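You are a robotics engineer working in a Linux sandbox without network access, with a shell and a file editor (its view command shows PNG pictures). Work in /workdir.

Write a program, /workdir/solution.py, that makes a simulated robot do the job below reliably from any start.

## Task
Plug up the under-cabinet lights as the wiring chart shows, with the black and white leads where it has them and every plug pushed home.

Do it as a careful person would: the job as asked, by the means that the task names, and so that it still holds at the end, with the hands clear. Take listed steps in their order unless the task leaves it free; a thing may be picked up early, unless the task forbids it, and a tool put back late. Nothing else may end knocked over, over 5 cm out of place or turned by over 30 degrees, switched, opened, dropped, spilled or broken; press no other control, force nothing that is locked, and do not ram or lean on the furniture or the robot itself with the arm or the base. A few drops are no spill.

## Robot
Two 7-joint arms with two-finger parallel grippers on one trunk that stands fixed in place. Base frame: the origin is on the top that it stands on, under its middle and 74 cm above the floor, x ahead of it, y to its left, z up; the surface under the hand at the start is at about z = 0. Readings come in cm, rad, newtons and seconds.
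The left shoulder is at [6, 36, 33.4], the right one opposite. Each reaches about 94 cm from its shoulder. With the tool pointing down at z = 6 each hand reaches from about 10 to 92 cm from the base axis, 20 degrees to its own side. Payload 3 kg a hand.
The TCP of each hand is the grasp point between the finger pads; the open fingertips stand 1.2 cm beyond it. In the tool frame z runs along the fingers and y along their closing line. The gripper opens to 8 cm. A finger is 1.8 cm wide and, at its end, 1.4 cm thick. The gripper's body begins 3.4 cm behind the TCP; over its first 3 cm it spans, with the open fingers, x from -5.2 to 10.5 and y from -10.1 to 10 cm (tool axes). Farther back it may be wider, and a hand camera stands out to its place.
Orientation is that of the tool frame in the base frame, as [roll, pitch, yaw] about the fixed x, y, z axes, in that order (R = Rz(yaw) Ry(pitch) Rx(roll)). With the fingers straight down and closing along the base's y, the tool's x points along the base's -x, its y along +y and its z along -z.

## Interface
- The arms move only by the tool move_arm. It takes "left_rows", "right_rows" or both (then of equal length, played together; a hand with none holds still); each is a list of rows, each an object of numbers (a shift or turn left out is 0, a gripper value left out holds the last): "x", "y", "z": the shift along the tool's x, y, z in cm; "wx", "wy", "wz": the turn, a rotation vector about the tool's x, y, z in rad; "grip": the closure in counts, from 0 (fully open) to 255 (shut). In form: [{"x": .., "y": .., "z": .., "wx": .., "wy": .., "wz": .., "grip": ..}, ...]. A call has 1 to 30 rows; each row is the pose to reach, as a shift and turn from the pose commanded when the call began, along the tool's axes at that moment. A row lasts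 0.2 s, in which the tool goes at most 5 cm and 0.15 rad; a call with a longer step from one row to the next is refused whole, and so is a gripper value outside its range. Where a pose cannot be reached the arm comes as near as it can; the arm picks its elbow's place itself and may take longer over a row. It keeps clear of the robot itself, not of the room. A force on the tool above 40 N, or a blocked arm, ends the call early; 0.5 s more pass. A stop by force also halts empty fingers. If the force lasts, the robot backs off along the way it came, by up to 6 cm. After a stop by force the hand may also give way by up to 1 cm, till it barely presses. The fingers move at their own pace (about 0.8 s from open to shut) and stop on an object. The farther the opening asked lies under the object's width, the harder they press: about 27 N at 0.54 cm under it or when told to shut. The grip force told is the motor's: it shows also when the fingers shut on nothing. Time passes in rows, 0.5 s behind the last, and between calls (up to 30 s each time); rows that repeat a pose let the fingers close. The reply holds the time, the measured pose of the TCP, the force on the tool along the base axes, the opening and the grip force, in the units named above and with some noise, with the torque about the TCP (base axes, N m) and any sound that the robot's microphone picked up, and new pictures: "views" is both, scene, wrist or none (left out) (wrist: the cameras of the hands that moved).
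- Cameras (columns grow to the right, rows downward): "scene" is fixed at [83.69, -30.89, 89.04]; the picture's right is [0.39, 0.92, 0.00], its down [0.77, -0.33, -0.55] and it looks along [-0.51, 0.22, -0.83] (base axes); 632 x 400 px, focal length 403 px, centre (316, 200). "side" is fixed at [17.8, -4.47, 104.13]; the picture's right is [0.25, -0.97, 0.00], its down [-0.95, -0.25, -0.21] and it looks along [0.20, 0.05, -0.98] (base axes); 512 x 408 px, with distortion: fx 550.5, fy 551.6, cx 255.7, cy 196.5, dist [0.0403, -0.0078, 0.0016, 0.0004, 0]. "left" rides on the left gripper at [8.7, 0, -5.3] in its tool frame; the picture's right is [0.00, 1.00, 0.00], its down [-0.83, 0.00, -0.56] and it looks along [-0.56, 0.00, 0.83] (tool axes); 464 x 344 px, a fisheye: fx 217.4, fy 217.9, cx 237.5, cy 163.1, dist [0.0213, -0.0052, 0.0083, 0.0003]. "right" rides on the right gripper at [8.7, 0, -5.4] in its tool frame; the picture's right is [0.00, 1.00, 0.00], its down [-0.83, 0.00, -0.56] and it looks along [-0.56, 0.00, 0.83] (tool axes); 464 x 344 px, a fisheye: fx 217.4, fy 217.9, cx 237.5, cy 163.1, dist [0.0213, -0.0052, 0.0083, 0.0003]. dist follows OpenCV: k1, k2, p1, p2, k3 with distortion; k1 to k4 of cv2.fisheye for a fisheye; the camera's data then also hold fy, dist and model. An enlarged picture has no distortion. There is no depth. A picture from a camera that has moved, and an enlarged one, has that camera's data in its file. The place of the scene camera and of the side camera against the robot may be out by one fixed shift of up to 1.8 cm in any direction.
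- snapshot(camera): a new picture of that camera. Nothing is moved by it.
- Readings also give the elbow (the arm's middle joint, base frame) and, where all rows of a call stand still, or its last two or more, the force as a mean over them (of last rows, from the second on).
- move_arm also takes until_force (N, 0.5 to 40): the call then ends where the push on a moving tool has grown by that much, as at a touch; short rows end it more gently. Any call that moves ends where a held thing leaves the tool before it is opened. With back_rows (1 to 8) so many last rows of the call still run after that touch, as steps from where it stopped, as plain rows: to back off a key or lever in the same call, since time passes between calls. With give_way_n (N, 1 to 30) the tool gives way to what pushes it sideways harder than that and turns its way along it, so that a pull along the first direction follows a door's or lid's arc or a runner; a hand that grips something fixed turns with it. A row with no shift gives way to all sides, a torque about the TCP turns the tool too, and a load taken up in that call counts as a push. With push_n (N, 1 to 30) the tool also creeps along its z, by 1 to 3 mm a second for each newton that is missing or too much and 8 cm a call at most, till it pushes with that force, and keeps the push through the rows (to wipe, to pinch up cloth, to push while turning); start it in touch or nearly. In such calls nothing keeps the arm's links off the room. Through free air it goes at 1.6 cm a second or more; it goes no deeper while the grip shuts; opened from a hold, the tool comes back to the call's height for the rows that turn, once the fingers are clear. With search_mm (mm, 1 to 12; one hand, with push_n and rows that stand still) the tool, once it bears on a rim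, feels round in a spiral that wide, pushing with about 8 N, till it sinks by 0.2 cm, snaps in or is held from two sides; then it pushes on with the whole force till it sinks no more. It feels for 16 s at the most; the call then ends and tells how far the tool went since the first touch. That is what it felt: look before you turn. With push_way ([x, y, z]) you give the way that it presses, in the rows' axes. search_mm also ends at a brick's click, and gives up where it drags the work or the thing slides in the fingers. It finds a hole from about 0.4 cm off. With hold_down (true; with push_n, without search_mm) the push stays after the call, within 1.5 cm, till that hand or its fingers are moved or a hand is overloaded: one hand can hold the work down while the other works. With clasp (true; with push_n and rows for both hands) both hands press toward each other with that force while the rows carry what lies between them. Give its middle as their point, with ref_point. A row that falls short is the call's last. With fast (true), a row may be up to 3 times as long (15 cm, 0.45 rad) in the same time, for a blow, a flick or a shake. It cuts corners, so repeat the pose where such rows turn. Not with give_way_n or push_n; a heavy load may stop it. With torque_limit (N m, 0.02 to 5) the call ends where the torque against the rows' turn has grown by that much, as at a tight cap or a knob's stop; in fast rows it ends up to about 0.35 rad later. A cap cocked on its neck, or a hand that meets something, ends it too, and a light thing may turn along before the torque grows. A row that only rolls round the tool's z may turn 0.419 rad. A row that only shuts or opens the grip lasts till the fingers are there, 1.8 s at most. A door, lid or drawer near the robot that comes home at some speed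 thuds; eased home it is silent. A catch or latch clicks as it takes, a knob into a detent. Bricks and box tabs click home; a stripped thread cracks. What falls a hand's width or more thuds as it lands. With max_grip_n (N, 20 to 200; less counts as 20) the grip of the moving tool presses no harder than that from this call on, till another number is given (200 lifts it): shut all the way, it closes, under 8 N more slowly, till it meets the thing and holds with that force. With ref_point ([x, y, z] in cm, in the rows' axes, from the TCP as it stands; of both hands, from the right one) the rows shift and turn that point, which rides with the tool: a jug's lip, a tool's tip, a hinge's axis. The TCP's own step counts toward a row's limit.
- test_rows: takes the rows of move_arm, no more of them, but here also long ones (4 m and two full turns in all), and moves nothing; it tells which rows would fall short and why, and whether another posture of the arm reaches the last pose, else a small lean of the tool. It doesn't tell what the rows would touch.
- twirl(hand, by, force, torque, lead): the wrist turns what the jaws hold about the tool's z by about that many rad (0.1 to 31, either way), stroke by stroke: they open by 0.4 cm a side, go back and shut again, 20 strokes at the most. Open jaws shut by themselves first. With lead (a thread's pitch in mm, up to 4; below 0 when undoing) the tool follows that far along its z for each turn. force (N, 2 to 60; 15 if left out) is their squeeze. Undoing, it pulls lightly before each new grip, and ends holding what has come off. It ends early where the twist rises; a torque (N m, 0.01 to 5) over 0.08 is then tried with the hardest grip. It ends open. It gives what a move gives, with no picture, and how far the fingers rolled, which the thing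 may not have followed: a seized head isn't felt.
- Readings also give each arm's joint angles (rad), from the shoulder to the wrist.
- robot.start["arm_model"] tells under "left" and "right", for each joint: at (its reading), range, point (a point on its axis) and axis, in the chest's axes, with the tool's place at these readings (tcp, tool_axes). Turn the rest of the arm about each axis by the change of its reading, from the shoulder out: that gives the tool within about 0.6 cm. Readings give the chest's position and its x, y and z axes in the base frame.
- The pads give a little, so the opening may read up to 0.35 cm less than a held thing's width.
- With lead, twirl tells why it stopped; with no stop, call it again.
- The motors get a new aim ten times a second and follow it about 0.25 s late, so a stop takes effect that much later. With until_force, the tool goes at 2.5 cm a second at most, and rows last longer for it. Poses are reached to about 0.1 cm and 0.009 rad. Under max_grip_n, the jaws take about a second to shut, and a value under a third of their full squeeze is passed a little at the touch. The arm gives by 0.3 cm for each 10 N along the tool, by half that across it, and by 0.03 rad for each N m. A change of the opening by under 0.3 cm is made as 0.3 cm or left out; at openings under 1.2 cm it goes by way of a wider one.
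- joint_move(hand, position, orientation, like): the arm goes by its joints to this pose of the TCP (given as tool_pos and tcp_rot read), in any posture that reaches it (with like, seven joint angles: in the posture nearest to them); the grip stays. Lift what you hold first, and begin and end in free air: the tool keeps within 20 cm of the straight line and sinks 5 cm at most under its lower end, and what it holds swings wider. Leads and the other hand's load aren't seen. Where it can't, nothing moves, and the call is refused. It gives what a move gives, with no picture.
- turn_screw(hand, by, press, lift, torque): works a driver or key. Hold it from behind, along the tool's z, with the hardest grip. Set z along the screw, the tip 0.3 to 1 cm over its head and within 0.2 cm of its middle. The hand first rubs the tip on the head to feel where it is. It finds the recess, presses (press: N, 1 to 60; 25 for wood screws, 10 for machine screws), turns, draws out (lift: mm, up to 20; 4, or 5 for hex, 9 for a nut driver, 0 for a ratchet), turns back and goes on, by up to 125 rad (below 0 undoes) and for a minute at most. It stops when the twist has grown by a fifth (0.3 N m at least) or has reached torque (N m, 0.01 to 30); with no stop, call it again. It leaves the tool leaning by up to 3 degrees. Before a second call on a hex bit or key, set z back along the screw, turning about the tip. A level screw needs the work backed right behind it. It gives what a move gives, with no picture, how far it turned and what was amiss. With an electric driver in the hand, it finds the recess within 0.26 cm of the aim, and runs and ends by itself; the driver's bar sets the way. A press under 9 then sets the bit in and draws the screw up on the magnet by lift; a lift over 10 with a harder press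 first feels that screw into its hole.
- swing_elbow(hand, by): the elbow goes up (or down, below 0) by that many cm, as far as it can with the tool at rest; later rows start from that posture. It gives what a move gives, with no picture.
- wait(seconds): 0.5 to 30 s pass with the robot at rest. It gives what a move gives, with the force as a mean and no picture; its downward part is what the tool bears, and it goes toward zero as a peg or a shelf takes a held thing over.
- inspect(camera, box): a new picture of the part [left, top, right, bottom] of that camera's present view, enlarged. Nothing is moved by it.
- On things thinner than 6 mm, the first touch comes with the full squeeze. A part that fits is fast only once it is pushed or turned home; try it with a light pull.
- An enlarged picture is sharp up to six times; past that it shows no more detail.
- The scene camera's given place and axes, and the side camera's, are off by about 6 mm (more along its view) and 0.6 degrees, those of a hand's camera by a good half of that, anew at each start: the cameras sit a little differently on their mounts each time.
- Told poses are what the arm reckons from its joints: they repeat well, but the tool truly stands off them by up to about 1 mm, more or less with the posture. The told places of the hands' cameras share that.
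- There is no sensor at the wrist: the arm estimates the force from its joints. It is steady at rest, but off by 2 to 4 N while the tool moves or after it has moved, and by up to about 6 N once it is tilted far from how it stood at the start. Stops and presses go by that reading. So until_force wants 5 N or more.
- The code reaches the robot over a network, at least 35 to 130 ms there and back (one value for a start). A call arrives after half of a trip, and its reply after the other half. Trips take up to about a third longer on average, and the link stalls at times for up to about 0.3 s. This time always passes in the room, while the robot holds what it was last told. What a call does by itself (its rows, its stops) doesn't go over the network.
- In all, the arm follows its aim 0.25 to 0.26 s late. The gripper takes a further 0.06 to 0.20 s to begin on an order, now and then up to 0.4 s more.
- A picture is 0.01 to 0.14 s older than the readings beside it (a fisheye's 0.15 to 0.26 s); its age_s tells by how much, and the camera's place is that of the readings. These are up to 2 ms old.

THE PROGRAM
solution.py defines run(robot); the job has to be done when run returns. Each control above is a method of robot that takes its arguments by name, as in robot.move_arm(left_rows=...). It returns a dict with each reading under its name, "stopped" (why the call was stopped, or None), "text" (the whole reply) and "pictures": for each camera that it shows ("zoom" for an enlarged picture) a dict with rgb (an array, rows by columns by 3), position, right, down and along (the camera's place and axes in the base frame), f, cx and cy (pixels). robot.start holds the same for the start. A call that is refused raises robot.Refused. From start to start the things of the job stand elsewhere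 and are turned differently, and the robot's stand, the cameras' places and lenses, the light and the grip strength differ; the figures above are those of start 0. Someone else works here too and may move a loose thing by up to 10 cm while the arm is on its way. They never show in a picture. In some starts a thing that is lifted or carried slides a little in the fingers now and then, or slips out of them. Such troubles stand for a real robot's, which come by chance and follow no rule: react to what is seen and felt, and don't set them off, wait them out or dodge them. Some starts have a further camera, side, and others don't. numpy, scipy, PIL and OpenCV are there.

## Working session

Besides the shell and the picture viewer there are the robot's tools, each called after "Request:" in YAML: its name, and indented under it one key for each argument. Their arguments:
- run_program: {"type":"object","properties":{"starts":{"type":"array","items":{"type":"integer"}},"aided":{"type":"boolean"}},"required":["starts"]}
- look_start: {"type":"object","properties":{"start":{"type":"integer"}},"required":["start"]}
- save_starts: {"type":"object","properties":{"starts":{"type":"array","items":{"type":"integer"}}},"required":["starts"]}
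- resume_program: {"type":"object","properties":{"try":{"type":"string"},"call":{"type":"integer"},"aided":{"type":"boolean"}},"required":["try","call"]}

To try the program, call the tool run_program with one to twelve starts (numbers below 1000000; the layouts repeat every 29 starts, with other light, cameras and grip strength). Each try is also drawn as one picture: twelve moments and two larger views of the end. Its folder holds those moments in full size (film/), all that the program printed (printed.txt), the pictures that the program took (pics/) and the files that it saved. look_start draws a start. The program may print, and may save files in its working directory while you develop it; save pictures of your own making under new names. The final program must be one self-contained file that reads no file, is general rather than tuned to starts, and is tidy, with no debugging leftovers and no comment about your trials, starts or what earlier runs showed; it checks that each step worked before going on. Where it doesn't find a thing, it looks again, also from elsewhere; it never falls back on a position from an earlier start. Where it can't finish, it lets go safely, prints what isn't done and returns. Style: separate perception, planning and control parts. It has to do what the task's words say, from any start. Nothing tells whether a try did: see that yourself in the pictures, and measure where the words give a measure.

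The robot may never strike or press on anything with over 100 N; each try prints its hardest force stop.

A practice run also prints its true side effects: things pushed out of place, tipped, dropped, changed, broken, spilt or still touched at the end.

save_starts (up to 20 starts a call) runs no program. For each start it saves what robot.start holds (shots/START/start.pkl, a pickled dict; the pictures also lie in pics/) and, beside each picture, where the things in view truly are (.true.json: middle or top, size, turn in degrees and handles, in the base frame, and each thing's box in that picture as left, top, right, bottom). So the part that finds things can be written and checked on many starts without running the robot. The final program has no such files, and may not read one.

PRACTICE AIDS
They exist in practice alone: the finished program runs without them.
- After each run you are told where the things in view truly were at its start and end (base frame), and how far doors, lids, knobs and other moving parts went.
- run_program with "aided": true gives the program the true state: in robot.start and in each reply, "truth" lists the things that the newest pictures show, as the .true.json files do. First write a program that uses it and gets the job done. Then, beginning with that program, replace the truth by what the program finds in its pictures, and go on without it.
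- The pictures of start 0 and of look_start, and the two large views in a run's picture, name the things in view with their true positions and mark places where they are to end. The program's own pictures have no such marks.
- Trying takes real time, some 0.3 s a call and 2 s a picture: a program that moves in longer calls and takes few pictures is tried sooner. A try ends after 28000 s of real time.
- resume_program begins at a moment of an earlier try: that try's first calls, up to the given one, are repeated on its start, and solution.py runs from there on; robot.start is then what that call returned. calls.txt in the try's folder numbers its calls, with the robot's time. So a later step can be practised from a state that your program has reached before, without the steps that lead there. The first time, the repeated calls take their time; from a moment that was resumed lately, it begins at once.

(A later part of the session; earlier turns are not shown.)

```bash
cd /workdir && cat src/p6_chart.py src/p7_plan.py
```

```text
# ======================================================================================
# Perception: the wiring chart
# ======================================================================================

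@dataclass
class Wire:
    colour: str
    sockets: tuple


def find_sheets(view, lean):
    """Frames that the chart may have, by the row of its three yellow pucks: x runs along that row
    from the first puck, y down the sheet. The row is level, and its length is made PUCK_ROW."""
    light = np.log(blur(view.rgb, 1.5) + 8.0)
    yellow = light[..., :2].mean(-1) - light[..., 2]
    spots = np.max([yellow - np.max(neighbours(yellow, radius), 0) for radius in (9, 13, 18)], 0)
    rays = unit(view.rays(peaks(blur(spots, 2.0), 10, 0.1)[:6]))
    for first, middle, last in itertools.permutations(rays, 3):
        row = unit(np.cross(UP, np.cross(first, last)))
        near, _ = np.linalg.lstsq(np.column_stack([-first, last]), PUCK_ROW * row, rcond=None)[0]
        down = np.cos(lean) * np.cross(row, UP) - np.sin(lean) * UP
        sheet = Pose(view.camera.position + near * first, np.column_stack([row, down, np.cross(row, down)]))
        facing = near > 0 and first @ sheet.axes[:, 2] > 0.3
        if facing and row @ np.cross(middle, UP) > 0:
            x, y, _ = sheet.local(view.on_plane(view.project(view.camera.position + middle), sheet.position,
                                                sheet.axes[:, 2]))
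            if abs(x / PUCK_ROW - 0.5) < 0.15 and abs(y) < 0.4:
                yield sheet


def runs(flags):
    """The first and the last index of each run of true values."""
    return np.nonzero(np.diff(np.r_[0, flags, 0]))[0].reshape(-1, 2) - [0, 1]


def trace_wires(view, sheet, palest):
    """The wires on a sheet, or None. Each drops from one socket, runs across and rises to another;
    it is drawn solid for a black lead and in outline for a white one. `palest` is the share of
    the paper's brightness up to which a pixel counts as ink."""
    cell, (low, high) = 0.05, CHART_WIRES
    x, y = np.meshgrid(np.arange(low[0], high[0], cell), np.arange(low[1], high[1], cell))
    grey = sample(blur(view.rgb.mean(-1), 0.5), view.project(sheet.apply(np.stack([x, y, 0 * x], -1))))
    shade = grey / np.maximum(cv2.morphologyEx(blur(grey, 2.0), cv2.MORPH_CLOSE, disc(1.4 / cell)), 1.0)
    ink = cv2.morphologyEx(np.uint8(blur(shade, 0.8) < palest), cv2.MORPH_CLOSE, np.ones((11, 11), np.uint8))
    columns = runs(ink[:16].mean(0) > 0.7).mean(1).astype(int)
    if len(columns) != len(SOCKETS):
        return None
    mates, colours = [], []
    for column in columns:
        depth = runs(ink[:, max(column - 6, 0):column + 7].any(1))[0, 1]
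        across = runs(ink[max(depth - 10, 0):depth + 1].any(0))
        ends = across[np.abs(across - column).min(1).argmin()]
        mates.append(int(np.abs(columns - ends[np.abs(ends - column).argmax()]).argmin()))
        colours.append("black" if shade[:16, max(column - 2, 0):column + 3].mean() < 0.55 else "white")
    if all(mate != own and mates[mate] == own and colours[mate] == colours[own] for own, mate in enumerate(mates)):
        return [Wire(colours[own], (own, mate)) for own, mate in enumerate(mates) if own < mate]
    return None


def read_chart(view):
    readings = (trace_wires(view, sheet, palest) for lean in CHART_LEANS for sheet in find_sheets(view, lean)
                for palest in (0.9, 0.94, 0.84))
    return next(filter(None, readings), None)


# ======================================================================================
# Planning: the arm's reach
# ======================================================================================

def wrist_distance(tool, shoulder):
    x, y, z = tool.local(shoulder)
    return np.hypot(z + WRIST_BACK, np.hypot(x, y) - WRIST_ASIDE)


def twist(tool, shoulder):
    """How far the last joint is turned from the middle of its range."""
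    return wrap(bearing(-tool.axes[:, 0]) - bearing(tool.position - shoulder) + np.sign(shoulder[1]) * TWIST_MIDDLE)


def reachable(tool, shoulder):
    return (WRIST_RANGE[0] + 0.5 < wrist_distance(tool, shoulder) < WRIST_RANGE[1]
            and abs(twist(tool, shoulder)) < MOST_TWIST)


def within_reach(tool, shoulder):
    """A pose of the tool, leaned and, if that isn't enough, moved away from a shoulder too near."""
    outward = unit((tool.position - shoulder) * [1.0, 1.0, 0.0])
    for _ in range(80):
        if wrist_distance(tool, shoulder) >= WRIST_RANGE[0]:
            break
        if -tool.axes[:, 2] @ outward < 0.38:
            tool = Pose(tool.position, rotation(0.02 * np.cross(UP, outward)) @ tool.axes)
        else:
            tool = tool.shifted(0.3 * outward)
    return tool


def route(start, target, shoulder, stride):
    """Poses along the straight way to a target, kept within reach and each one row from the last.
    The hand turns the way round that its last joint allows."""
    def filled(stops):
        for first, last in zip(stops, stops[1:]):
            change = first.step_to(last)
            count = int(max(np.linalg.norm(change[:3]) / stride, np.linalg.norm(change[3:]) / 0.13)) + 1
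            yield from (first.stepped(change * index / count) for index in range(1, count + 1))

    before, after = [bearing(pose.position - shoulder) + twist(pose, shoulder) for pose in (start, target)]
    halfway = Pose((start.position + target.position) / 2, turned((after - before) / 2) @ start.axes)
    straight = filled([start, halfway, target] if abs(after - before) > 2.5 else [start, target])
    return list(filled([start] + [within_reach(pose, shoulder) for pose in straight]))


# ======================================================================================
# Planning: what is in the way
# ======================================================================================

def hand_boxes(gap):
    """The hand with a margin, as boxes in the tool frame: least x, most x, half width, bottom."""
    fingers = gap / 2 + FINGER_THICKNESS
    return np.array([[-1.1, 1.1, fingers + 0.2, FINGER_TIP], [-1.3, 1.3, fingers + 1.3, -0.6],
                     [-2.3, 2.3, 10.4, -3.1], [-5.7, -2.6, 2.5, -4.1], [6.5, 11.0, 1.8, -4.4]])


def near(points, place, radius):
    return points[np.sum((points[:, :2] - place[:2]) ** 2, 1) < radius ** 2]


def clash(tool, gap, tops):
    """How deep the worst of these points lies in the hand, or in its way as it comes down."""
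    x, y, z = tool.local(near(tops, tool.position, 13.0)).T[:, :, None]
    least, most, half, bottom = hand_boxes(gap).T
    return np.max(np.minimum(np.minimum(x - least, most - x), np.minimum(half - np.abs(y), bottom - z)), initial=0.0)


def ease(share):
    share = np.clip(share, 0.0, 1.0)
    return share * share * (3 - 2 * share)


class Scene:
    """The tops of everything on the table, as clouds of points."""

    def __init__(self, table, rail, leads):
        self.rail, self.leads, self.eye = rail, leads, table.view.camera.position
        self.mates = {plug: mate for lead in leads for plug, mate in (lead.plugs, lead.plugs[::-1])}
        self.cords = {}
        for lead in leads:
            cord = self.raised_cord(lead)
            self.cords.update(zip(lead.plugs, (cord, cord[::-1])))
        along = np.arange(-SOCKET_ALONG[-1] - 5.0, 5.5, 0.5)
        profile = [(-0.8, BOARD_TOP), *((x, DEVICE_TOP) for x in np.arange(-0.2, 3.0, 0.5)),
                   *((x, KNOB_TOP) for x in np.arange(3.3, 8.0, 0.5))]
        self.fixed = np.vstack([rail.pose.apply(corners([x], along, [top - SOCKET_Z])) for x, top in profile]
                               + [self.clutter(table)])

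    def raised_cord(self, lead):
        """A cord's middle line: it rises to its plugs, and over other plugs that it crosses."""
        run = 0.5 * np.arange(len(lead.cord))
        heights = [CORD_RADIUS + (plug.pose.position[2] - CORD_RADIUS) * ease(1 - way / span)
                   for plug, way in zip(lead.plugs, (run, run[::-1]))
                   for span in [5.0 if plug.socket is None else 15.0]]
        for plug in self.mates:
            within = np.all(np.abs(plug.pose.local(lead.cord)[:, :2]) < [PLUG_HALF + 0.8, PLUG_SIDE - 0.1], axis=1)
            if within.any() and plug.socket is None and plug not in lead.plugs:
                apart = np.abs(run[:, None] - run[within]).min(1)
                heights.append(CORD_RADIUS + 2 * PLUG_SIDE * ease(1 - apart / 7.0))
        share = (np.max(heights, 0) - CORD_RADIUS) / (self.eye[2] - CORD_RADIUS)
        return lead.cord + share[:, None] * (self.eye - lead.cord)

    def clutter(self, table):
        """Things that are no leads. A broad one is taken to be tall; a narrow one, and what the map
        doesn't show, to be low."""
        leads = np.zeros(table.thing.shape, np.uint8)
        for plug, cord in self.cords.items():
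            body = plug.pose.apply([[-PLUG_HALF, 0.0, 0.0], [PLUG_HALF + 0.3, 0.0, 0.0]])
            for line, width in ((cord, 1.0), (body, 2.6)):
                cv2.polylines(leads, [np.int32(np.round(table.view.project(line)))], False, 1, int(width / table.cell))
        strange = cv2.morphologyEx(np.uint8(table.thing > 0.6) & (1 - leads), cv2.MORPH_OPEN, disc(0.7 / table.cell))
        broad = cv2.morphologyEx(np.uint8(table.bulky), cv2.MORPH_OPEN, disc(5.5 / table.cell))
        broad = cv2.dilate(broad, disc(2.5 / table.cell)) & (strange | table.bulky)
        tops = []
        for mask, height in ((strange | ~table.seen, LOW_THING), (broad, TALL_THING)):
            feet = table.view.on_plane(np.argwhere(mask[::3, ::3])[:, ::-1] * 3, 0 * UP)
            standing = (table.at(mask, feet + 0.5 * height * UP, 1.0) > 0.5) & ~self.rail.covers(feet)
            tops.append(feet[standing] + height * UP)
        return np.vstack(tops)

    def tops(self, plug, free=4.0):
        """All but this plug and so many cm of its cord."""
        lid = corners(np.linspace(-PLUG_HALF, PLUG_HALF, 8), (-PLUG_SIDE, 0, PLUG_SIDE), [PLUG_SIDE])
        cords = [self.cords[lead.plugs[0]] for lead in self.leads if plug not in lead.plugs]
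        return np.vstack([self.fixed, *(other.pose.apply(lid) for other in self.mates if other is not plug),
                          np.vstack([*cords, self.cords[plug][int(2 * free):]]) + CORD_RADIUS * UP])

    def pinned(self, plug):
        """Whether another cord lies across a plug's front."""
        return any(np.all(np.abs(plug.pose.local(cord)[:, :2] - [2.0, 0.0]) < [1.1, 0.8], axis=1).any()
                   for other, cord in self.cords.items() if other not in (plug, self.mates[plug]))

    def buried(self, plug, socket):
        """About how many loose plugs the cord would come to lie over, were this plug in its socket."""
        seat, cord = self.rail.seat(socket), self.cords[plug]
        share = np.linspace(0.0, 1.0, 12)[:, None]
        start, bend, end = seat.position, seat.apply([-9.0, 0.0, 0.0]), cord[len(cord) // 2]
        lane = ((1 - share) ** 2 * start + 2 * share * (1 - share) * bend + share ** 2 * end)[:9, :2]
        return sum(ease(2 - np.linalg.norm(lane - other.pose.position[:2], axis=1).min() / 2.5)
                   for other in self.mates if other is not plug and other.socket is None)


# ======================================================================================
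# Planning: where to take hold, and which plug goes next
# ======================================================================================

@dataclass
class Grasp:
    """Which hand takes hold, where, and how far open it comes; how far the tool is pitched for it,
    how far the hand would reach into other things, and a cost that sums these up. A hold on a cord
    lies `along` it from the plug, and may be turned against it by `skew`."""
    side: str
    tool: Pose
    gap: float
    pitch: float = 0.0
    clash: float = 0.0
    cost: float = 0.0
    along: float = 0.0
    skew: float = 0.0


@dataclass
class Step:
    """Take a plug and bring it to its socket; or take it, by its body or its cord, and draw the
    hand to `aside`, where the plug is easier to take."""
    plug: Plug
    socket: int
    grasp: Grasp
    cost: float
    aside: Pose = None


def tool_on(foot, back, clear, roll, pitch):
    """The tool over a thing that rests at this pose: `back` behind its origin, with the middle of
    the fingers' ends `clear` above it or as low as their corners allow."""
    axes = foot.axes @ rotation([roll, 0.0, 0.0]) @ rotation([0.0, pitch, 0.0])
    height = max(clear, 0.08 + FINGER_HALF_WIDTH * abs(pitch) + 2.5 * abs(roll))
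    return Pose(foot.apply([-back, 0.0, height + 0.4]) + (FINGER_TIP - 0.4) * axes[:, 2], axes @ TOOL_DOWN)


def least_pitch(foot, shoulder):
    """The least pitch at which the arm reaches a thing that rests at this pose, or None."""
    return next((pitch for pitch in (0.0, 0.12, -0.12, 0.22, -0.22, 0.35, -0.35, 0.45, -0.45)
                 if reachable(tool_on(foot, 0.4, 0.4, 0.0, pitch), shoulder)), None)


def plan_grasp(pose, tops, side, shoulder):
    """The best hold on a plug that lies at this pose, or None. Fingers that stay high pass over
    flat cords, and a roll of the hand lifts one end of the palm."""
    foot = Pose(pose.position - PLUG_SIDE * UP, turned(pose.yaw))
    pitch, tops, best = least_pitch(foot, shoulder), near(tops, pose.position, 14.0), None
    if pitch is None:
        return None
    stances = [(0.25, 0.0), *((0.47, roll) for roll in (0.0, 0.09, -0.09, 0.16, -0.16))]
    for (clear, roll), gap, back in itertools.product(stances, (2.3, 1.9), (0.2, 0.55, -0.2)):
        cost = abs(back - 0.2) + 0.5 * (clear - 0.25) + 4 * abs(roll) + 0.3 * (2.3 - gap) + 2 * abs(pitch)
        if best is None or cost < best.cost:
            tool = tool_on(foot, back, clear, roll, pitch)
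            depth = clash(tool, gap, tops)
            if best is None or cost + 10 * depth < best.cost:
                best = Grasp(side, tool, gap, pitch, depth, cost + 10 * depth)
    return best


def plan_fetch(pose, seat, tops, shoulders):
    """The best hold by which a hand can bring a plug from this pose to a seat, or None."""
    grasps = []
    for side, shoulder in shoulders.items():
        grasp = plan_grasp(pose, tops, side, shoulder)
        if grasp and abs(grasp.pitch) < 0.3 and reachable(seat.then(pose.inverse()).then(grasp.tool), shoulder):
            grasp.cost += 0.01 * (np.linalg.norm((pose.position + seat.position) / 2 - shoulder) - 50.0)
            grasps.append(grasp)
    return min(grasps, key=lambda grasp: grasp.cost, default=None)


def plan_roll(seat, held, tops):
    """The roll about the pin at which the hand is clearest of things while it pushes a plug home."""
    def cost(roll):
        tools = [seat.stepped([x, 0.0, 0.0, roll, 0.0, 0.0]).then(held.inverse()) for x in (-2.2, -1.0)]
        return max(clash(tool, 2.0, tops) for tool in tools) + abs(roll)

    return min((0.0, 0.08, -0.08, 0.16, -0.16), key=cost)


def assign_sockets(leads, wiring, rail, taken):
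    """Each loose plug with its socket, so that the plugs travel least in all."""
    def travel(plugs, sockets):
        return sum(np.sum((plug.pose.position - rail.mouth(socket)) ** 2) for plug, socket in zip(plugs, sockets))

    pairs = []
    for lead in leads:
        for plug, mate in (lead.plugs, lead.plugs[::-1]):
            pairs += [(plug, sum(wire.sockets) - mate.socket) for wire in wiring
                      if plug.socket is None and mate.socket in wire.sockets]
    for colour in ("black", "white"):
        free = [lead for lead in leads if lead.colour == colour and lead.loose]
        wires = [wire for wire in wiring if wire.colour == colour and not set(wire.sockets) & set(taken)]
        ways = [[min(wire.sockets, wire.sockets[::-1], key=lambda sockets: travel(lead.plugs, sockets))
                 for wire in wires] for lead in free]
        costs = np.reshape([[travel(lead.plugs, way) for way in row] for lead, row in zip(free, ways)],
                           (len(free), len(wires)))
        for row, column in zip(*linear_sum_assignment(costs)):
            pairs += zip(free[row].plugs, ways[row][column])
    return [(plug, socket) for plug, socket in pairs if socket not in taken]


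def failures(grasp, failed):
    """The cost of taking hold where holds have failed before."""
    return 3.0 * sum(np.linalg.norm(grasp.tool.position - step.grasp.tool.position) < 1.5 for step in failed)


def cord_grasps(scene, plug, side, shoulder):
    """Holds on the part of a plug's cord that lies on the table or just above it."""
    cord = scene.cords[plug]
    for index in np.nonzero(cord[4:min(44, len(cord) - 2):2, 2] < 1.4)[0] * 2 + 4:
        tops = near(scene.tops(plug, index / 2 + 3.5), cord[index], 14.0)
        for flip, skew in itertools.product((0.0, np.pi), (0.0, 0.45, -0.45, 0.8, -0.8)):
            foot = Pose(cord[index] * [1, 1, 0], turned(bearing(cord[index - 2] - cord[index + 2]) + flip + skew))
            pitch, gap = least_pitch(foot, shoulder), 1.6 + 2 * FINGER_HALF_WIDTH * np.tan(abs(skew))
            if pitch is not None:
                tool = tool_on(foot, 0.0, 0.0, 0.0, pitch)
                depth = clash(tool, gap, tops)
                cost = 10 * depth + 2 * abs(pitch) + 2 * skew ** 2 + 0.04 * index + 2 * max(cord[index, 2] - 0.8, 0.0)
                yield Grasp(side, tool, gap, pitch, depth, cost, index / 2, skew)


def drag_grasps(scene, plug, shoulders, failed):
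    """The best few holds to move a plug by, no two of them alike."""
    grasps = []
    for side, shoulder in shoulders.items():
        ways = [plug.pose.stepped([0.0, 0.0, 0.0, 0.0, 0.0, flip]) for flip in (0.0, np.pi)]
        grasps += filter(None, (plan_grasp(pose, scene.tops(plug), side, shoulder) for pose in ways))
        grasps += cord_grasps(scene, plug, side, shoulder)
    for grasp in grasps:
        stretch = np.linalg.norm(grasp.tool.position - shoulders[grasp.side]) - 45.0
        grasp.cost += failures(grasp, failed) + 0.01 * stretch
    kinds = {}
    for grasp in sorted(grasps, key=lambda grasp: grasp.cost):
        kinds.setdefault((grasp.side, np.ceil(grasp.along / 4)), grasp)
    return list(kinds.values())[:5]


def dragged(pose, grasp, end):
    """Where a plug may come to lie when the hand that holds it goes to `end`: it follows rigidly
    or, on its cord, a little less far, or it trails behind."""
    start = Pose(grasp.tool.position, turned(-grasp.skew) @ grasp.tool.axes)
    rigid = end.then(start.inverse()).then(pose)
    if not grasp.along:
        return [rigid]
    place, tether = pose.position[:2], np.linalg.norm((pose.position - start.position)[:2])
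    for hand in np.linspace(start.position[:2], end.position[:2], 10):
        way = unit(place - hand)
        place = hand + way * min(tether, np.linalg.norm(place - hand))
    return [rigid.shifted(unit(start.position - end.position)), Pose(np.r_[place, PLUG_SIDE], turned(bearing(way)))]


def plan_drag(scene, plug, socket, shoulders, failed):
    """The best way to draw a plug to where it can be fetched from, or None."""
    seat, mate, tops, best = scene.rail.seat(socket), scene.mates[plug], scene.tops(plug, CORD_LENGTH - 6.0), None
    for grasp in drag_grasps(scene, plug, shoulders, failed):
        tool, shoulder, askew = grasp.tool, shoulders[grasp.side], wrap(plug.pose.yaw + grasp.skew - seat.yaw)
        pull = bearing(tool.position - plug.pose.position) if grasp.along else seat.yaw
        veers = np.linspace(-1.4, 1.4, 9) if grasp.along else np.linspace(-np.pi, np.pi, 10, endpoint=False)
        for reach, veer, turn in itertools.product((5.0, 8.0, 11.0, 14.0), veers, (0.0, -np.clip(askew, -1.2, 1.2))):
            aside = Pose(tool.position + reach * heading(pull + veer), turned(turn) @ tool.axes)
            cost = 0.5 + grasp.cost + 0.04 * reach + 0.1 * abs(veer) + 0.3 * abs(askew + turn)
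            taut = np.linalg.norm(aside.position - scene.cords[plug][-1]) > CORD_LENGTH - grasp.along - 4.0
            wrung = abs(twist(aside, shoulder)) > MOST_TWIST
            if wrung or (taut and mate.socket is not None) or (best and cost > best.cost):
                continue
            way = route(tool.shifted(DRAG_HEIGHT * UP), aside.shifted(DRAG_HEIGHT * UP), shoulder, 2.0)
            cost += max(20 * clash(pose, 0.6, scene.fixed) + clash(pose, 0.6, tops) for pose in way)
            cost += np.linalg.norm((way[-1].position - aside.position)[:2])
            for lying in dragged(plug.pose, grasp, aside):
                if best is None or cost < best.cost:
                    fetch = plan_fetch(lying, seat, tops, shoulders)
                    cost += 0.4 * min(fetch.cost if fetch else 10.0, 10.0)
            if best is None or cost < best.cost:
                best = Step(plug, socket, grasp, cost, aside)
    return best


def next_step(scene, pairs, shoulders, failed):
    """What to do next, or None. Best is a plug that is easy to take and whose cord will bury no
    other; a plug that is hard to take is drawn free. `failed` are the steps that went wrong."""
    steps, hard = [], []
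    for plug, socket in pairs:
        grasp = plan_fetch(plug.pose, scene.rail.seat(socket), scene.tops(plug), shoulders)
        trouble = failures(grasp, failed) + 3 * (grasp.clash > 0.25) if grasp else np.inf
        if trouble > 0:
            hard.append((plug, socket))
        if grasp:
            travel = np.linalg.norm(plug.pose.position - scene.rail.mouth(socket))
            cost = (0.5 * grasp.cost + 3 * grasp.clash + trouble + 2 * scene.buried(plug, socket) + 0.02 * travel
                    + 0.5 * scene.pinned(plug) - 0.7 * (scene.mates[plug].socket is not None)
                    + 0.5 * sum(step.socket == socket for step in failed))
            steps.append(Step(plug, socket, grasp, cost))
    if not any(step.cost < 1.0 for step in steps):
        steps += filter(None, (plan_drag(scene, plug, socket, shoulders, failed) for plug, socket in hard))
    return min((step for step in steps if step.cost < 16.0), key=lambda step: step.cost, default=None)
```

Request:
run_program:
  starts: [140,141,142,143,144,145,146,147,148,149,150,151]

```text
start 140: the program ran to its end; ended at 656 s after 308 calls; force stops 0; side effects: none; picture: runs/026_start140/film.png
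truly, at the start (base frame, cm): black lead middle [26.9, 39.0, 0.3]; black plug middle [38.4, 37.2, 0.7], turned -116.0 degrees; black plug middle [35.3, 31.0, 0.7], turned -116.0 degrees; black lead middle [26.9, 26.5, 0.3]; black plug middle [38.3, 24.6, 0.7], turned -117.0 degrees; black plug middle [35.2, 18.3, 0.7], turned -117.0 degrees; white lead middle [28.3, 6.1, 0.3]; white plug middle [38.5, 11.8, 0.7], turned -79.0 degrees; white plug middle [39.9, 4.9, 0.7], turned -79.0 degrees; white lead middle [26.4, -8.6, 0.3]; white plug middle [37.6, -5.5, 0.7], turned -92.0 degrees; white plug middle [37.3, -12.5, 0.7], turned -92.0 degrees; white lead middle [22.8, -20.3, 0.3]; white plug middle [34.2, -17.9, 0.7], turned -96.0 degrees; white plug middle [33.5, -24.9, 0.7], turned -96.0 degrees; white lead middle [23.4, -39.3, 0.3]
truly, at the end (base frame, cm): black lead middle [36.2, 32.1, 1.7]; black plug middle [47.1, 36.5, 3.5], turned -90.0 degrees; black plug middle [47.1, 28.0, 3.5], turned -90.0 degrees; black lead middle [36.6, 15.0, 1.7]; black plug middle [47.1, 23.0, 3.5], turned -90.0 degrees; black plug middle [47.1, 6.7, 3.5], turned -91.0 degrees; white lead middle [36.4, 8.4, 1.6]; white plug middle [47.1, 15.0, 3.5], turned -90.0 degrees; white plug middle [47.1, 1.9, 3.5], turned -91.0 degrees; white lead middle [36.4, -9.3, 1.7]; white plug middle [47.1, -2.9, 3.5], turned -90.0 degrees; white plug middle [47.1, -16.0, 3.5], turned -90.0 degrees; white lead middle [36.7, -16.2, 1.8]; white plug middle [47.1, -7.7, 3.5], turned -90.0 degrees; white plug middle [47.1, -24.5, 3.5], turned -90.0 degrees; white lead middle [36.2, -36.4, 1.7]
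Every plug is home.

start 141: the program ran to its end; ended at 751 s after 310 calls; force stops 0; side effects: none; picture: runs/026_start141/film.png
truly, at the start (base frame, cm): black lead middle [23.0, 55.3, 0.3]; black plug middle [34.2, 52.3, 0.7], turned -123.0 degrees; black plug middle [30.5, 46.4, 0.7], turned -123.0 degrees; black lead middle [28.4, 37.0, 0.3]; black plug middle [39.9, 38.8, 0.7], turned -98.0 degrees; black plug middle [38.9, 31.9, 0.7], turned -98.0 degrees; white lead middle [32.2, 24.6, 0.3]; white plug middle [43.7, 26.4, 0.7], turned -98.0 degrees; white plug middle [42.7, 19.5, 0.7], turned -98.0 degrees; white lead middle [28.5, 13.6, 0.3]; white plug middle [39.9, 11.3, 0.7], turned -119.0 degrees; white plug middle [36.5, 5.2, 0.7], turned -119.0 degrees; white lead middle [21.1, 0.4, 0.3]; white plug middle [32.5, -2.0, 0.7], turned -120.0 degrees; white plug middle [29.0, -8.1, 0.7], turned -120.0 degrees; white lead middle [20.9, -15.8, 0.3]
truly, at the end (base frame, cm): black lead middle [36.2, 47.5, 1.8]; black plug middle [47.0, 51.5, 3.5], turned -90.0 degrees; black plug middle [47.0, 43.0, 3.5], turned -91.0 degrees; black lead middle [36.6, 30.0, 1.7]; black plug middle [47.0, 38.0, 3.5], turned -90.0 degrees; black plug middle [47.1, 21.7, 3.5], turned -90.0 degrees; white lead middle [36.4, 23.1, 1.7]; white plug middle [47.1, 30.0, 3.5], turned -90.0 degrees; white plug middle [47.0, 16.9, 3.5], turned -90.0 degrees; white lead middle [36.4, 5.7, 1.7]; white plug middle [47.1, 12.1, 3.5], turned -90.0 degrees; white plug middle [47.1, -1.0, 3.5], turned -91.0 degrees; white lead middle [36.7, -1.0, 1.8]; white plug middle [47.0, 7.3, 3.5], turned -90.0 degrees; white plug middle [47.1, -9.5, 3.5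], turned -90.0 degrees; white lead middle [36.2, -21.5, 1.8]
Every plug is home.

start 142: the program ran to its end; ended at 772 s after 349 calls; force stops 0; side effects: none; picture: runs/026_start142/film.png
truly, at the start (base frame, cm): black lead middle [25.8, 46.2, 0.3]; black plug middle [37.1, 43.3, 0.7], turned -122.0 degrees; black plug middle [33.4, 37.4, 0.7], turned -122.0 degrees; black lead middle [24.6, 23.0, 0.3]; black plug middle [34.3, 29.3, 0.7], turned -74.0 degrees; black plug middle [36.2, 22.6, 0.7], turned -74.0 degrees; white lead middle [31.8, 16.9, 0.3]; white plug middle [43.1, 21.5, 0.7], turned -97.0 degrees; white plug middle [42.2, 14.5, 0.7], turned -97.0 degrees; white lead middle [31.0, 3.4, 0.3]; white plug middle [41.6, 8.1, 0.7], turned -84.0 degrees; white plug middle [42.3, 1.1, 0.7], turned -84.0 degrees; white lead middle [21.3, -7.2, 0.3]; white plug middle [32.8, -6.1, 0.7], turned -102.0 degrees; white plug middle [31.4, -13.0, 0.7], turned -102.0 degrees; white lead middle [32.3, -24.9, 0.3]
truly, at the end (base frame, cm): black lead middle [36.2, 42.5, 1.8]; black plug middle [47.0, 46.5, 3.5], turned -90.0 degrees; black plug middle [47.0, 38.0, 3.5], turned -89.0 degrees; black lead middle [36.6, 25.0, 1.7]; black plug middle [47.1, 33.0, 3.5], turned -90.0 degrees; black plug middle [47.1, 16.7, 3.5], turned -90.0 degrees; white lead middle [36.6, 16.8, 1.7]; white plug middle [47.1, 25.0, 3.5], turned -90.0 degrees; white plug middle [47.1, 11.9, 3.5], turned -90.0 degrees; white lead middle [36.4, 0.5, 1.6]; white plug middle [47.1, 7.1, 3.5], turned -90.0 degrees; white plug middle [47.0, -5.9, 3.5], turned -91.0 degrees; white lead middle [36.7, -6.2, 1.8]; white plug middle [47.0, 2.3, 3.6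], turned -90.0 degrees; white plug middle [47.1, -14.5, 3.5], turned -90.0 degrees; white lead middle [36.2, -26.5, 1.7]
Every plug is home.

start 143: the program ran to its end; ended at 748 s after 359 calls; force stops 0; side effects: none; picture: runs/026_start143/film.png
truly, at the start (base frame, cm): black lead middle [24.2, 40.2, 0.3]; black plug middle [35.3, 43.7, 0.7], turned -90.0 degrees; black plug middle [35.3, 36.7, 0.7], turned -90.0 degrees; black lead middle [26.3, 15.8, 0.3]; black plug middle [35.0, 24.1, 0.7], turned -57.0 degrees; black plug middle [37.2, 17.7, 0.7], turned -67.0 degrees; white lead middle [32.7, 7.7, 0.3]; white plug middle [43.7, 11.4, 0.7], turned -88.0 degrees; white plug middle [43.8, 4.4, 0.7], turned -91.0 degrees; white lead middle [28.4, -4.2, 0.3]; white plug middle [39.9, -2.2, 0.7], turned -98.0 degrees; white plug middle [38.9, -9.2, 0.7], turned -98.0 degrees; white lead middle [33.0, -17.7, 0.3]; white plug middle [44.0, -13.9, 0.7], turned -88.0 degrees; white plug middle [44.2, -20.9, 0.7], turned -88.0 degrees; white lead middle [28.2, -33.7, 0.3]
truly, at the end (base frame, cm): black lead middle [36.2, 37.1, 1.7]; black plug middle [47.1, 41.5, 3.5], turned -90.0 degrees; black plug middle [47.1, 33.0, 3.5], turned -90.0 degrees; black lead middle [36.7, 19.8, 1.8]; black plug middle [47.0, 28.0, 3.5], turned -90.0 degrees; black plug middle [47.1, 11.7, 3.5], turned -90.0 degrees; white lead middle [36.4, 13.6, 1.6]; white plug middle [47.1, 20.0, 3.5], turned -90.0 degrees; white plug middle [47.1, 6.9, 3.5], turned -90.0 degrees; white lead middle [36.4, -4.3, 1.7]; white plug middle [47.1, 2.1, 3.5], turned -90.0 degrees; white plug middle [47.1, -11.0, 3.5], turned -90.0 degrees; white lead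 middle [36.7, -11.1, 1.8]; white plug middle [47.1, -2.7, 3.5], turned -90.0 degrees; white plug middle [47.1, -19.5, 3.5], turned -90.0 degrees; white lead middle [36.2, -31.4, 1.7]
Every plug is home.

start 144: the program ran to its end; ended at 695 s after 307 calls; force stops 0; side effects: none; picture: runs/026_start144/film.png
truly, at the start (base frame, cm): black lead middle [24.4, 41.1, 0.3]; black plug middle [35.8, 43.2, 0.7], turned -97.0 degrees; black plug middle [34.9, 36.2, 0.7], turned -97.0 degrees; black lead middle [18.4, 12.7, 0.3]; black plug middle [29.4, 16.4, 0.7], turned -89.0 degrees; black plug middle [29.5, 9.4, 0.7], turned -89.0 degrees; white lead middle [32.4, 7.4, 0.3]; white plug middle [43.0, 12.2, 0.7], turned -83.0 degrees; white plug middle [43.8, 5.2, 0.7], turned -83.0 degrees; white lead middle [28.2, -6.0, 0.3]; white plug middle [39.5, -3.1, 0.7], turned -93.0 degrees; white plug middle [39.1, -10.1, 0.7], turned -93.0 degrees; white lead middle [25.6, -22.3, 0.3]; white plug middle [34.9, -15.2, 0.7], turned -70.0 degrees; white plug middle [37.2, -21.8, 0.7], turned -70.0 degrees; white lead middle [29.1, -32.1, 0.3]
truly, at the end (base frame, cm): black lead middle [36.2, 37.4, 1.8]; black plug middle [47.1, 41.5, 3.5], turned -90.0 degrees; black plug middle [47.1, 33.0, 3.5], turned -90.0 degrees; black lead middle [36.6, 20.0, 1.8]; black plug middle [47.1, 28.0, 3.5], turned -90.0 degrees; black plug middle [47.1, 11.7, 3.5], turned -90.0 degrees; white lead middle [36.4, 13.4, 1.6]; white plug middle [47.1, 20.0, 3.5], turned -90.0 degrees; white plug middle [47.1, 6.9, 3.5], turned -90.0 degrees; white lead middle [36.4, -4.6, 1.7]; white plug middle [47.0, 2.1, 3.5], turned -89.0 degrees; white plug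 middle [47.1, -11.0, 3.5], turned -90.0 degrees; white lead middle [36.6, -11.2, 1.8]; white plug middle [47.1, -2.7, 3.5], turned -89.0 degrees; white plug middle [47.1, -19.5, 3.5], turned -90.0 degrees; white lead middle [36.2, -32.0, 1.7]
Every plug is home.

start 145: the program ran to its end; ended at 795 s after 328 calls; force stops 0; side effects: none; picture: runs/026_start145/film.png
truly, at the start (base frame, cm): black lead middle [18.3, 21.7, 0.3]; black plug middle [28.5, 27.3, 0.7], turned -79.0 degrees; black plug middle [29.8, 20.4, 0.7], turned -79.0 degrees; black lead middle [24.9, 7.6, 0.3]; black plug middle [34.4, 14.3, 0.7], turned -73.0 degrees; black plug middle [36.5, 7.6, 0.7], turned -73.0 degrees; white lead middle [32.6, 6.9, 0.3]; white plug middle [43.9, 5.1, 0.7], turned -116.0 degrees; white plug middle [40.8, -1.2, 0.7], turned -116.0 degrees; white lead middle [29.7, -18.8, 0.3]; white plug middle [40.2, -13.6, 0.7], turned -81.0 degrees; white plug middle [41.2, -20.6, 0.7], turned -81.0 degrees; white lead middle [32.5, -30.7, 0.3]; white plug middle [43.4, -26.6, 0.7], turned -87.0 degrees; white plug middle [43.7, -33.6, 0.7], turned -87.0 degrees; white lead middle [29.3, -46.1, 0.3]
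truly, at the end (base frame, cm): black lead middle [36.1, 27.2, 1.7]; black plug middle [47.0, 31.6, 3.5], turned -92.0 degrees; black plug middle [46.9, 23.0, 3.5], turned -90.0 degrees; black lead middle [38.6, 12.0, 1.5]; black plug middle [47.1, 18.0, 3.5], turned -89.0 degrees; black plug middle [47.1, 1.7, 3.5], turned -90.0 degrees; white lead middle [36.5, 3.7, 1.7]; white plug middle [47.0, 10.0, 3.6], turned -90.0 degrees; white plug middle [47.1, -3.1, 3.5], turned -90.0 degrees; white lead middle [36.4, -14.6, 1.6]; white plug middle [47.1, -7.9, 3.5], turned -90.0 degrees; white plug middle [47.1, -21.0, 3.5], turned -90.0 degrees; white lead middle [36.7, -21.0, 1.8]; white plug middle [47.1, -12.7, 3.5], turned -90.0 degrees; white plug middle [47.1, -29.5, 3.5], turned -90.0 degrees; white lead middle [36.2, -42.0, 1.7]
Every plug is home.

start 146: the program ran to its end; ended at 716 s after 327 calls; force stops 0; side effects: none; picture: runs/026_start146/film.png
truly, at the start (base frame, cm): black lead middle [25.9, 27.6, 0.3]; black plug middle [36.9, 31.1, 0.7], turned -89.0 degrees; black plug middle [37.2, 24.3, 0.7], turned -94.0 degrees; black lead middle [31.9, 26.7, 0.4]; black plug middle [43.5, 29.9, 0.7], turned -90.0 degrees; black plug middle [42.3, 22.8, 0.7], turned -88.0 degrees; white lead middle [28.3, 4.7, 0.3]; white plug middle [37.1, 12.3, 0.7], turned -67.0 degrees; white plug middle [39.9, 5.9, 0.7], turned -67.0 degrees; white lead middle [31.4, -5.4, 0.3]; white plug middle [42.9, -4.1, 0.7], turned -101.0 degrees; white plug middle [41.6, -11.0, 0.7], turned -101.0 degrees; white lead middle [32.7, -19.5, 0.3]; white plug middle [43.7, -15.9, 0.7], turned -87.0 degrees; white plug middle [44.0, -22.9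, 0.7], turned -91.0 degrees; white lead middle [31.4, -25.3, 0.3]
truly, at the end (base frame, cm): black lead middle [36.7, 34.7, 1.8]; black plug middle [47.1, 41.5, 3.5], turned -90.0 degrees; black plug middle [47.1, 33.0, 3.5], turned -90.0 degrees; black lead middle [37.1, 22.1, 2.0]; black plug middle [47.1, 28.0, 3.5], turned -90.0 degrees; black plug middle [47.1, 11.7, 3.5], turned -91.0 degrees; white lead middle [36.4, 13.4, 1.7]; white plug middle [47.1, 20.0, 3.5], turned -90.0 degrees; white plug middle [47.1, 6.9, 3.5], turned -90.0 degrees; white lead middle [36.4, -4.6, 1.6]; white plug middle [47.1, 2.1, 3.5], turned -90.0 degrees; white plug middle [47.1, -11.0, 3.5], turned -90.0 degrees; white lead middle [37.6, -13.0, 1.7]; white plug middle [47.1, -2.7, 3.5], turned -90.0 degrees; white plug middle [47.1, -19.5, 3.5], turned -90.0 degrees; white lead middle [38.1, -27.5, 1.8]
Every plug is home.

start 147: the program ran to its end; ended at 683 s after 310 calls; force stops 0; side effects: none; picture: runs/026_start147/film.png
truly, at the start (base frame, cm): black lead middle [17.1, 18.2, 0.3]; black plug middle [27.8, 22.6, 0.7], turned -85.0 degrees; black plug middle [28.4, 15.6, 0.7], turned -85.0 degrees; black lead middle [33.0, 9.3, 0.3]; black plug middle [39.7, 18.7, 0.7], turned -56.0 degrees; black plug middle [44.1, 13.3, 0.7], turned -54.0 degrees; white lead middle [32.6, 4.8, 0.3]; white plug middle [43.8, 1.6, 0.7], turned -123.0 degrees; white plug middle [40.0, -4.3, 0.7], turned -123.0 degrees; white lead middle [31.9, -12.6, 0.3]; white plug middle [43.2, -10.2, 0.7], turned -95.0 degrees; white plug middle [42.6, -17.1, 0.7], turned -95.0 degrees; white lead middle [27.0, -31.2, 0.3]; white plug middle [36.8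, -25.0, 0.7], turned -75.0 degrees; white plug middle [38.6, -31.7, 0.7], turned -75.0 degrees; white lead middle [24.6, -50.0, 0.3]
truly, at the end (base frame, cm): black lead middle [36.2, 27.5, 1.7]; black plug middle [47.1, 31.5, 3.5], turned -90.0 degrees; black plug middle [47.1, 23.0, 3.5], turned -90.0 degrees; black lead middle [37.2, 9.5, 1.7]; black plug middle [47.1, 18.0, 3.5], turned -90.0 degrees; black plug middle [47.0, 1.7, 3.6], turned -90.0 degrees; white lead middle [37.4, 1.8, 1.5]; white plug middle [47.0, 10.0, 3.5], turned -89.0 degrees; white plug middle [47.1, -3.1, 3.5], turned -90.0 degrees; white lead middle [36.4, -14.6, 1.7]; white plug middle [47.1, -7.9, 3.5], turned -90.0 degrees; white plug middle [47.1, -21.0, 3.5], turned -90.0 degrees; white lead middle [36.7, -21.2, 1.8]; white plug middle [47.0, -12.7, 3.6], turned -90.0 degrees; white plug middle [47.1, -29.5, 3.5], turned -90.0 degrees; white lead middle [36.2, -42.0, 1.7]
Every plug is home.

start 148: the program ran to its end; ended at 751 s after 347 calls; force stops 0; side effects: none; picture: runs/026_start148/film.png
truly, at the start (base frame, cm): black lead middle [25.8, 45.7, 0.3]; black plug middle [37.5, 44.6, 0.7], turned -114.0 degrees; black plug middle [34.6, 38.2, 0.7], turned -114.0 degrees; black lead middle [31.4, 26.1, 0.3]; black plug middle [41.8, 31.1, 0.7], turned -82.0 degrees; black plug middle [42.8, 24.2, 0.7], turned -82.0 degrees; white lead middle [28.3, 10.1, 0.3]; white plug middle [39.6, 13.9, 0.7], turned -87.0 degrees; white plug middle [39.1, 6.9, 0.7], turned -90.0 degrees; white lead middle [24.3, 2.1, 0.4]; white plug middle [36.0, 2.6, 0.7], turned -101.0 degrees; white plug middle [34.0, -3.9, 0.7], turned -108.0 degrees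; white lead middle [21.8, -15.9, 0.3]; white plug middle [31.9, -10.2, 0.7], turned -78.0 degrees; white plug middle [33.3, -17.1, 0.7], turned -78.0 degrees; white lead middle [29.9, -32.1, 0.3]
truly, at the end (base frame, cm): black lead middle [36.2, 36.9, 1.7]; black plug middle [47.1, 41.5, 3.5], turned -90.0 degrees; black plug middle [47.1, 33.0, 3.5], turned -90.0 degrees; black lead middle [36.6, 19.9, 1.8]; black plug middle [47.1, 28.0, 3.5], turned -91.0 degrees; black plug middle [47.1, 11.7, 3.5], turned -91.0 degrees; white lead middle [36.4, 13.5, 1.7]; white plug middle [47.0, 20.0, 3.5], turned -91.0 degrees; white plug middle [47.1, 6.9, 3.5], turned -90.0 degrees; white lead middle [36.4, -4.3, 1.7]; white plug middle [47.1, 2.1, 3.5], turned -90.0 degrees; white plug middle [47.1, -11.0, 3.5], turned -90.0 degrees; white lead middle [36.7, -11.5, 1.8]; white plug middle [47.1, -2.7, 3.5], turned -90.0 degrees; white plug middle [47.1, -19.5, 3.5], turned -90.0 degrees; white lead middle [36.2, -31.5, 1.8]
Every plug is home.

start 149: the program ran to its end; ended at 732 s after 340 calls; force stops 0; side effects: none; picture: runs/026_start149/film.png
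truly, at the start (base frame, cm): black lead middle [28.8, 43.9, 0.3]; black plug middle [40.4, 42.6, 0.7], turned -114.0 degrees; black plug middle [37.5, 36.2, 0.7], turned -114.0 degrees; black lead middle [25.6, 31.1, 0.3]; black plug middle [36.9, 28.4, 0.7], turned -121.0 degrees; black plug middle [33.3, 22.4, 0.7], turned -121.0 degrees; white lead middle [31.5, 13.4, 0.3]; white plug middle [42.6, 16.9, 0.7], turned -90.0 degrees; white plug middle [42.6, 9.9, 0.7], turned -90.0 degrees; white lead middle [31.7, -10.1, 0.4]; white plug middle [41.1, -3.1, 0.7], turned -70.0 degrees; white plug middle [43.1, -9.7, 0.7], turned -75.0 degrees; white lead middle [31.8, -18.8, 0.3]; white plug middle [43.1, -16.1, 0.7], turned -94.0 degrees; white plug middle [42.5, -23.1, 0.7], turned -95.0 degrees; white lead middle [28.7, -36.1, 0.3]
truly, at the end (base frame, cm): black lead middle [36.2, 37.0, 1.8]; black plug middle [47.1, 41.5, 3.5], turned -90.0 degrees; black plug middle [47.1, 33.0, 3.5], turned -90.0 degrees; black lead middle [36.6, 20.0, 1.8]; black plug middle [47.1, 28.0, 3.5], turned -90.0 degrees; black plug middle [47.1, 11.7, 3.5], turned -90.0 degrees; white lead middle [36.4, 13.6, 1.7]; white plug middle [47.1, 20.0, 3.5], turned -90.0 degrees; white plug middle [47.1, 6.9, 3.5], turned -90.0 degrees; white lead middle [36.4, -4.8, 1.6]; white plug middle [47.1, 2.1, 3.5], turned -90.0 degrees; white plug middle [47.1, -11.0, 3.5], turned -90.0 degrees; white lead middle [36.7, -10.8, 1.7]; white plug middle [47.1, -2.7, 3.5], turned -90.0 degrees; white plug middle [47.1, -19.5, 3.5], turned -90.0 degrees; white lead middle [36.2, -31.5, 1.7]
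Every plug is home.

start 150: the program ran to its end; ended at 725 s after 329 calls; force stops 0; side effects: none; picture: runs/026_start150/film.png
truly, at the start (base frame, cm): black lead middle [25.0, 42.2, 0.3]; black plug middle [35.9, 38.3, 0.7], turned -127.0 degrees; black plug middle [31.7, 32.7, 0.7], turned -127.0 degrees; black lead middle [32.5, 11.1, 0.3]; black plug middle [42.6, 16.9, 0.7], turned -77.0 degrees; black plug middle [44.0, 10.0, 0.7], turned -80.0 degrees; white lead middle [24.1, 6.2, 0.4]; white plug middle [34.8, 11.5, 0.7], turned -79.0 degrees; white plug middle [35.2, 4.7, 0.7], turned -77.0 degrees; white lead middle [28.9, 1.2, 0.3]; white plug middle [39.9, -0.1, 0.7], turned -117.0 degrees; white plug middle [37.9, -6.9, 0.7], turned -121.0 degrees; white lead middle [23.9, -21.0, 0.3]; white plug middle [31.6, -12.2, 0.7], turned -59.0 degrees; white plug middle [35.2, -18.2, 0.7], turned -59.0 degrees; white lead middle [32.7, -34.2, 0.3]
truly, at the end (base frame, cm): black lead middle [36.2, 37.5, 1.7]; black plug middle [47.1, 41.5, 3.5], turned -90.0 degrees; black plug middle [47.1, 33.0, 3.5], turned -90.0 degrees; black lead middle [36.6, 19.9, 1.6]; black plug middle [47.1, 28.0, 3.5], turned -90.0 degrees; black plug middle [47.1, 11.7, 3.5], turned -90.0 degrees; white lead middle [36.3, 13.7, 1.7]; white plug middle [47.1, 20.0, 3.5], turned -90.0 degrees; white plug middle [47.1, 6.9, 3.5], turned -91.0 degrees; white lead middle [36.4, -4.5, 1.7]; white plug middle [47.1, 2.1, 3.5], turned -90.0 degrees; white plug middle [47.1, -11.0, 3.5], turned -90.0 degrees; white lead middle [36.7, -11.2, 1.8]; white plug middle [47.1, -2.7, 3.5], turned -90.0 degrees; white plug middle [47.1, -19.5,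 3.5], turned -90.0 degrees; white lead middle [36.2, -31.5, 1.8]
Every plug is home.

start 151: the program ran to its end; ended at 765 s after 347 calls; force stops 0; side effects: none; picture: runs/026_start151/film.png
truly, at the start (base frame, cm): black lead middle [28.5, 42.4, 0.3]; black plug middle [39.8, 44.8, 0.7], turned -96.0 degrees; black plug middle [39.1, 37.8, 0.7], turned -96.0 degrees; black lead middle [31.2, 28.1, 0.3]; black plug middle [41.9, 32.8, 0.7], turned -84.0 degrees; black plug middle [42.6, 25.8, 0.7], turned -84.0 degrees; white lead middle [25.4, 16.9, 0.3]; white plug middle [37.0, 15.7, 0.7], turned -114.0 degrees; white plug middle [34.2, 9.3, 0.7], turned -114.0 degrees; white lead middle [24.5, 2.0, 0.3]; white plug middle [35.7, 5.1, 0.7], turned -92.0 degrees; white plug middle [35.4, -1.9, 0.7], turned -92.0 degrees; white lead middle [32.0, -6.0, 0.3]; white plug middle [44.1, -5.3, 0.7], turned -114.0 degrees; white plug middle [41.2, -11.6, 0.7], turned -114.0 degrees; white lead middle [27.8, -30.3, 0.3]
truly, at the end (base frame, cm): black lead middle [36.2, 42.5, 1.7]; black plug middle [47.1, 46.5, 3.5], turned -90.0 degrees; black plug middle [47.1, 38.0, 3.5], turned -90.0 degrees; black lead middle [36.6, 25.0, 1.7]; black plug middle [47.1, 33.0, 3.5], turned -90.0 degrees; black plug middle [47.1, 16.7, 3.5], turned -90.0 degrees; white lead middle [36.4, 18.6, 1.7]; white plug middle [47.1, 25.0, 3.5], turned -90.0 degrees; white plug middle [47.1, 11.9, 3.5], turned -90.0 degrees; white lead middle [36.4, 0.7, 1.7]; white plug middle [47.1, 7.1, 3.5], turned -90.0 degrees; white plug middle [47.1, -6.0, 3.5], turned -90.0 degrees; white lead middle [36.8, -7.1, 1.8]; white plug middle [47.1, 2.3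, 3.5], turned -90.0 degrees; white plug middle [47.1, -14.5, 3.5], turned -90.0 degrees; white lead middle [36.2, -26.6, 1.8]
Every plug is home.
```

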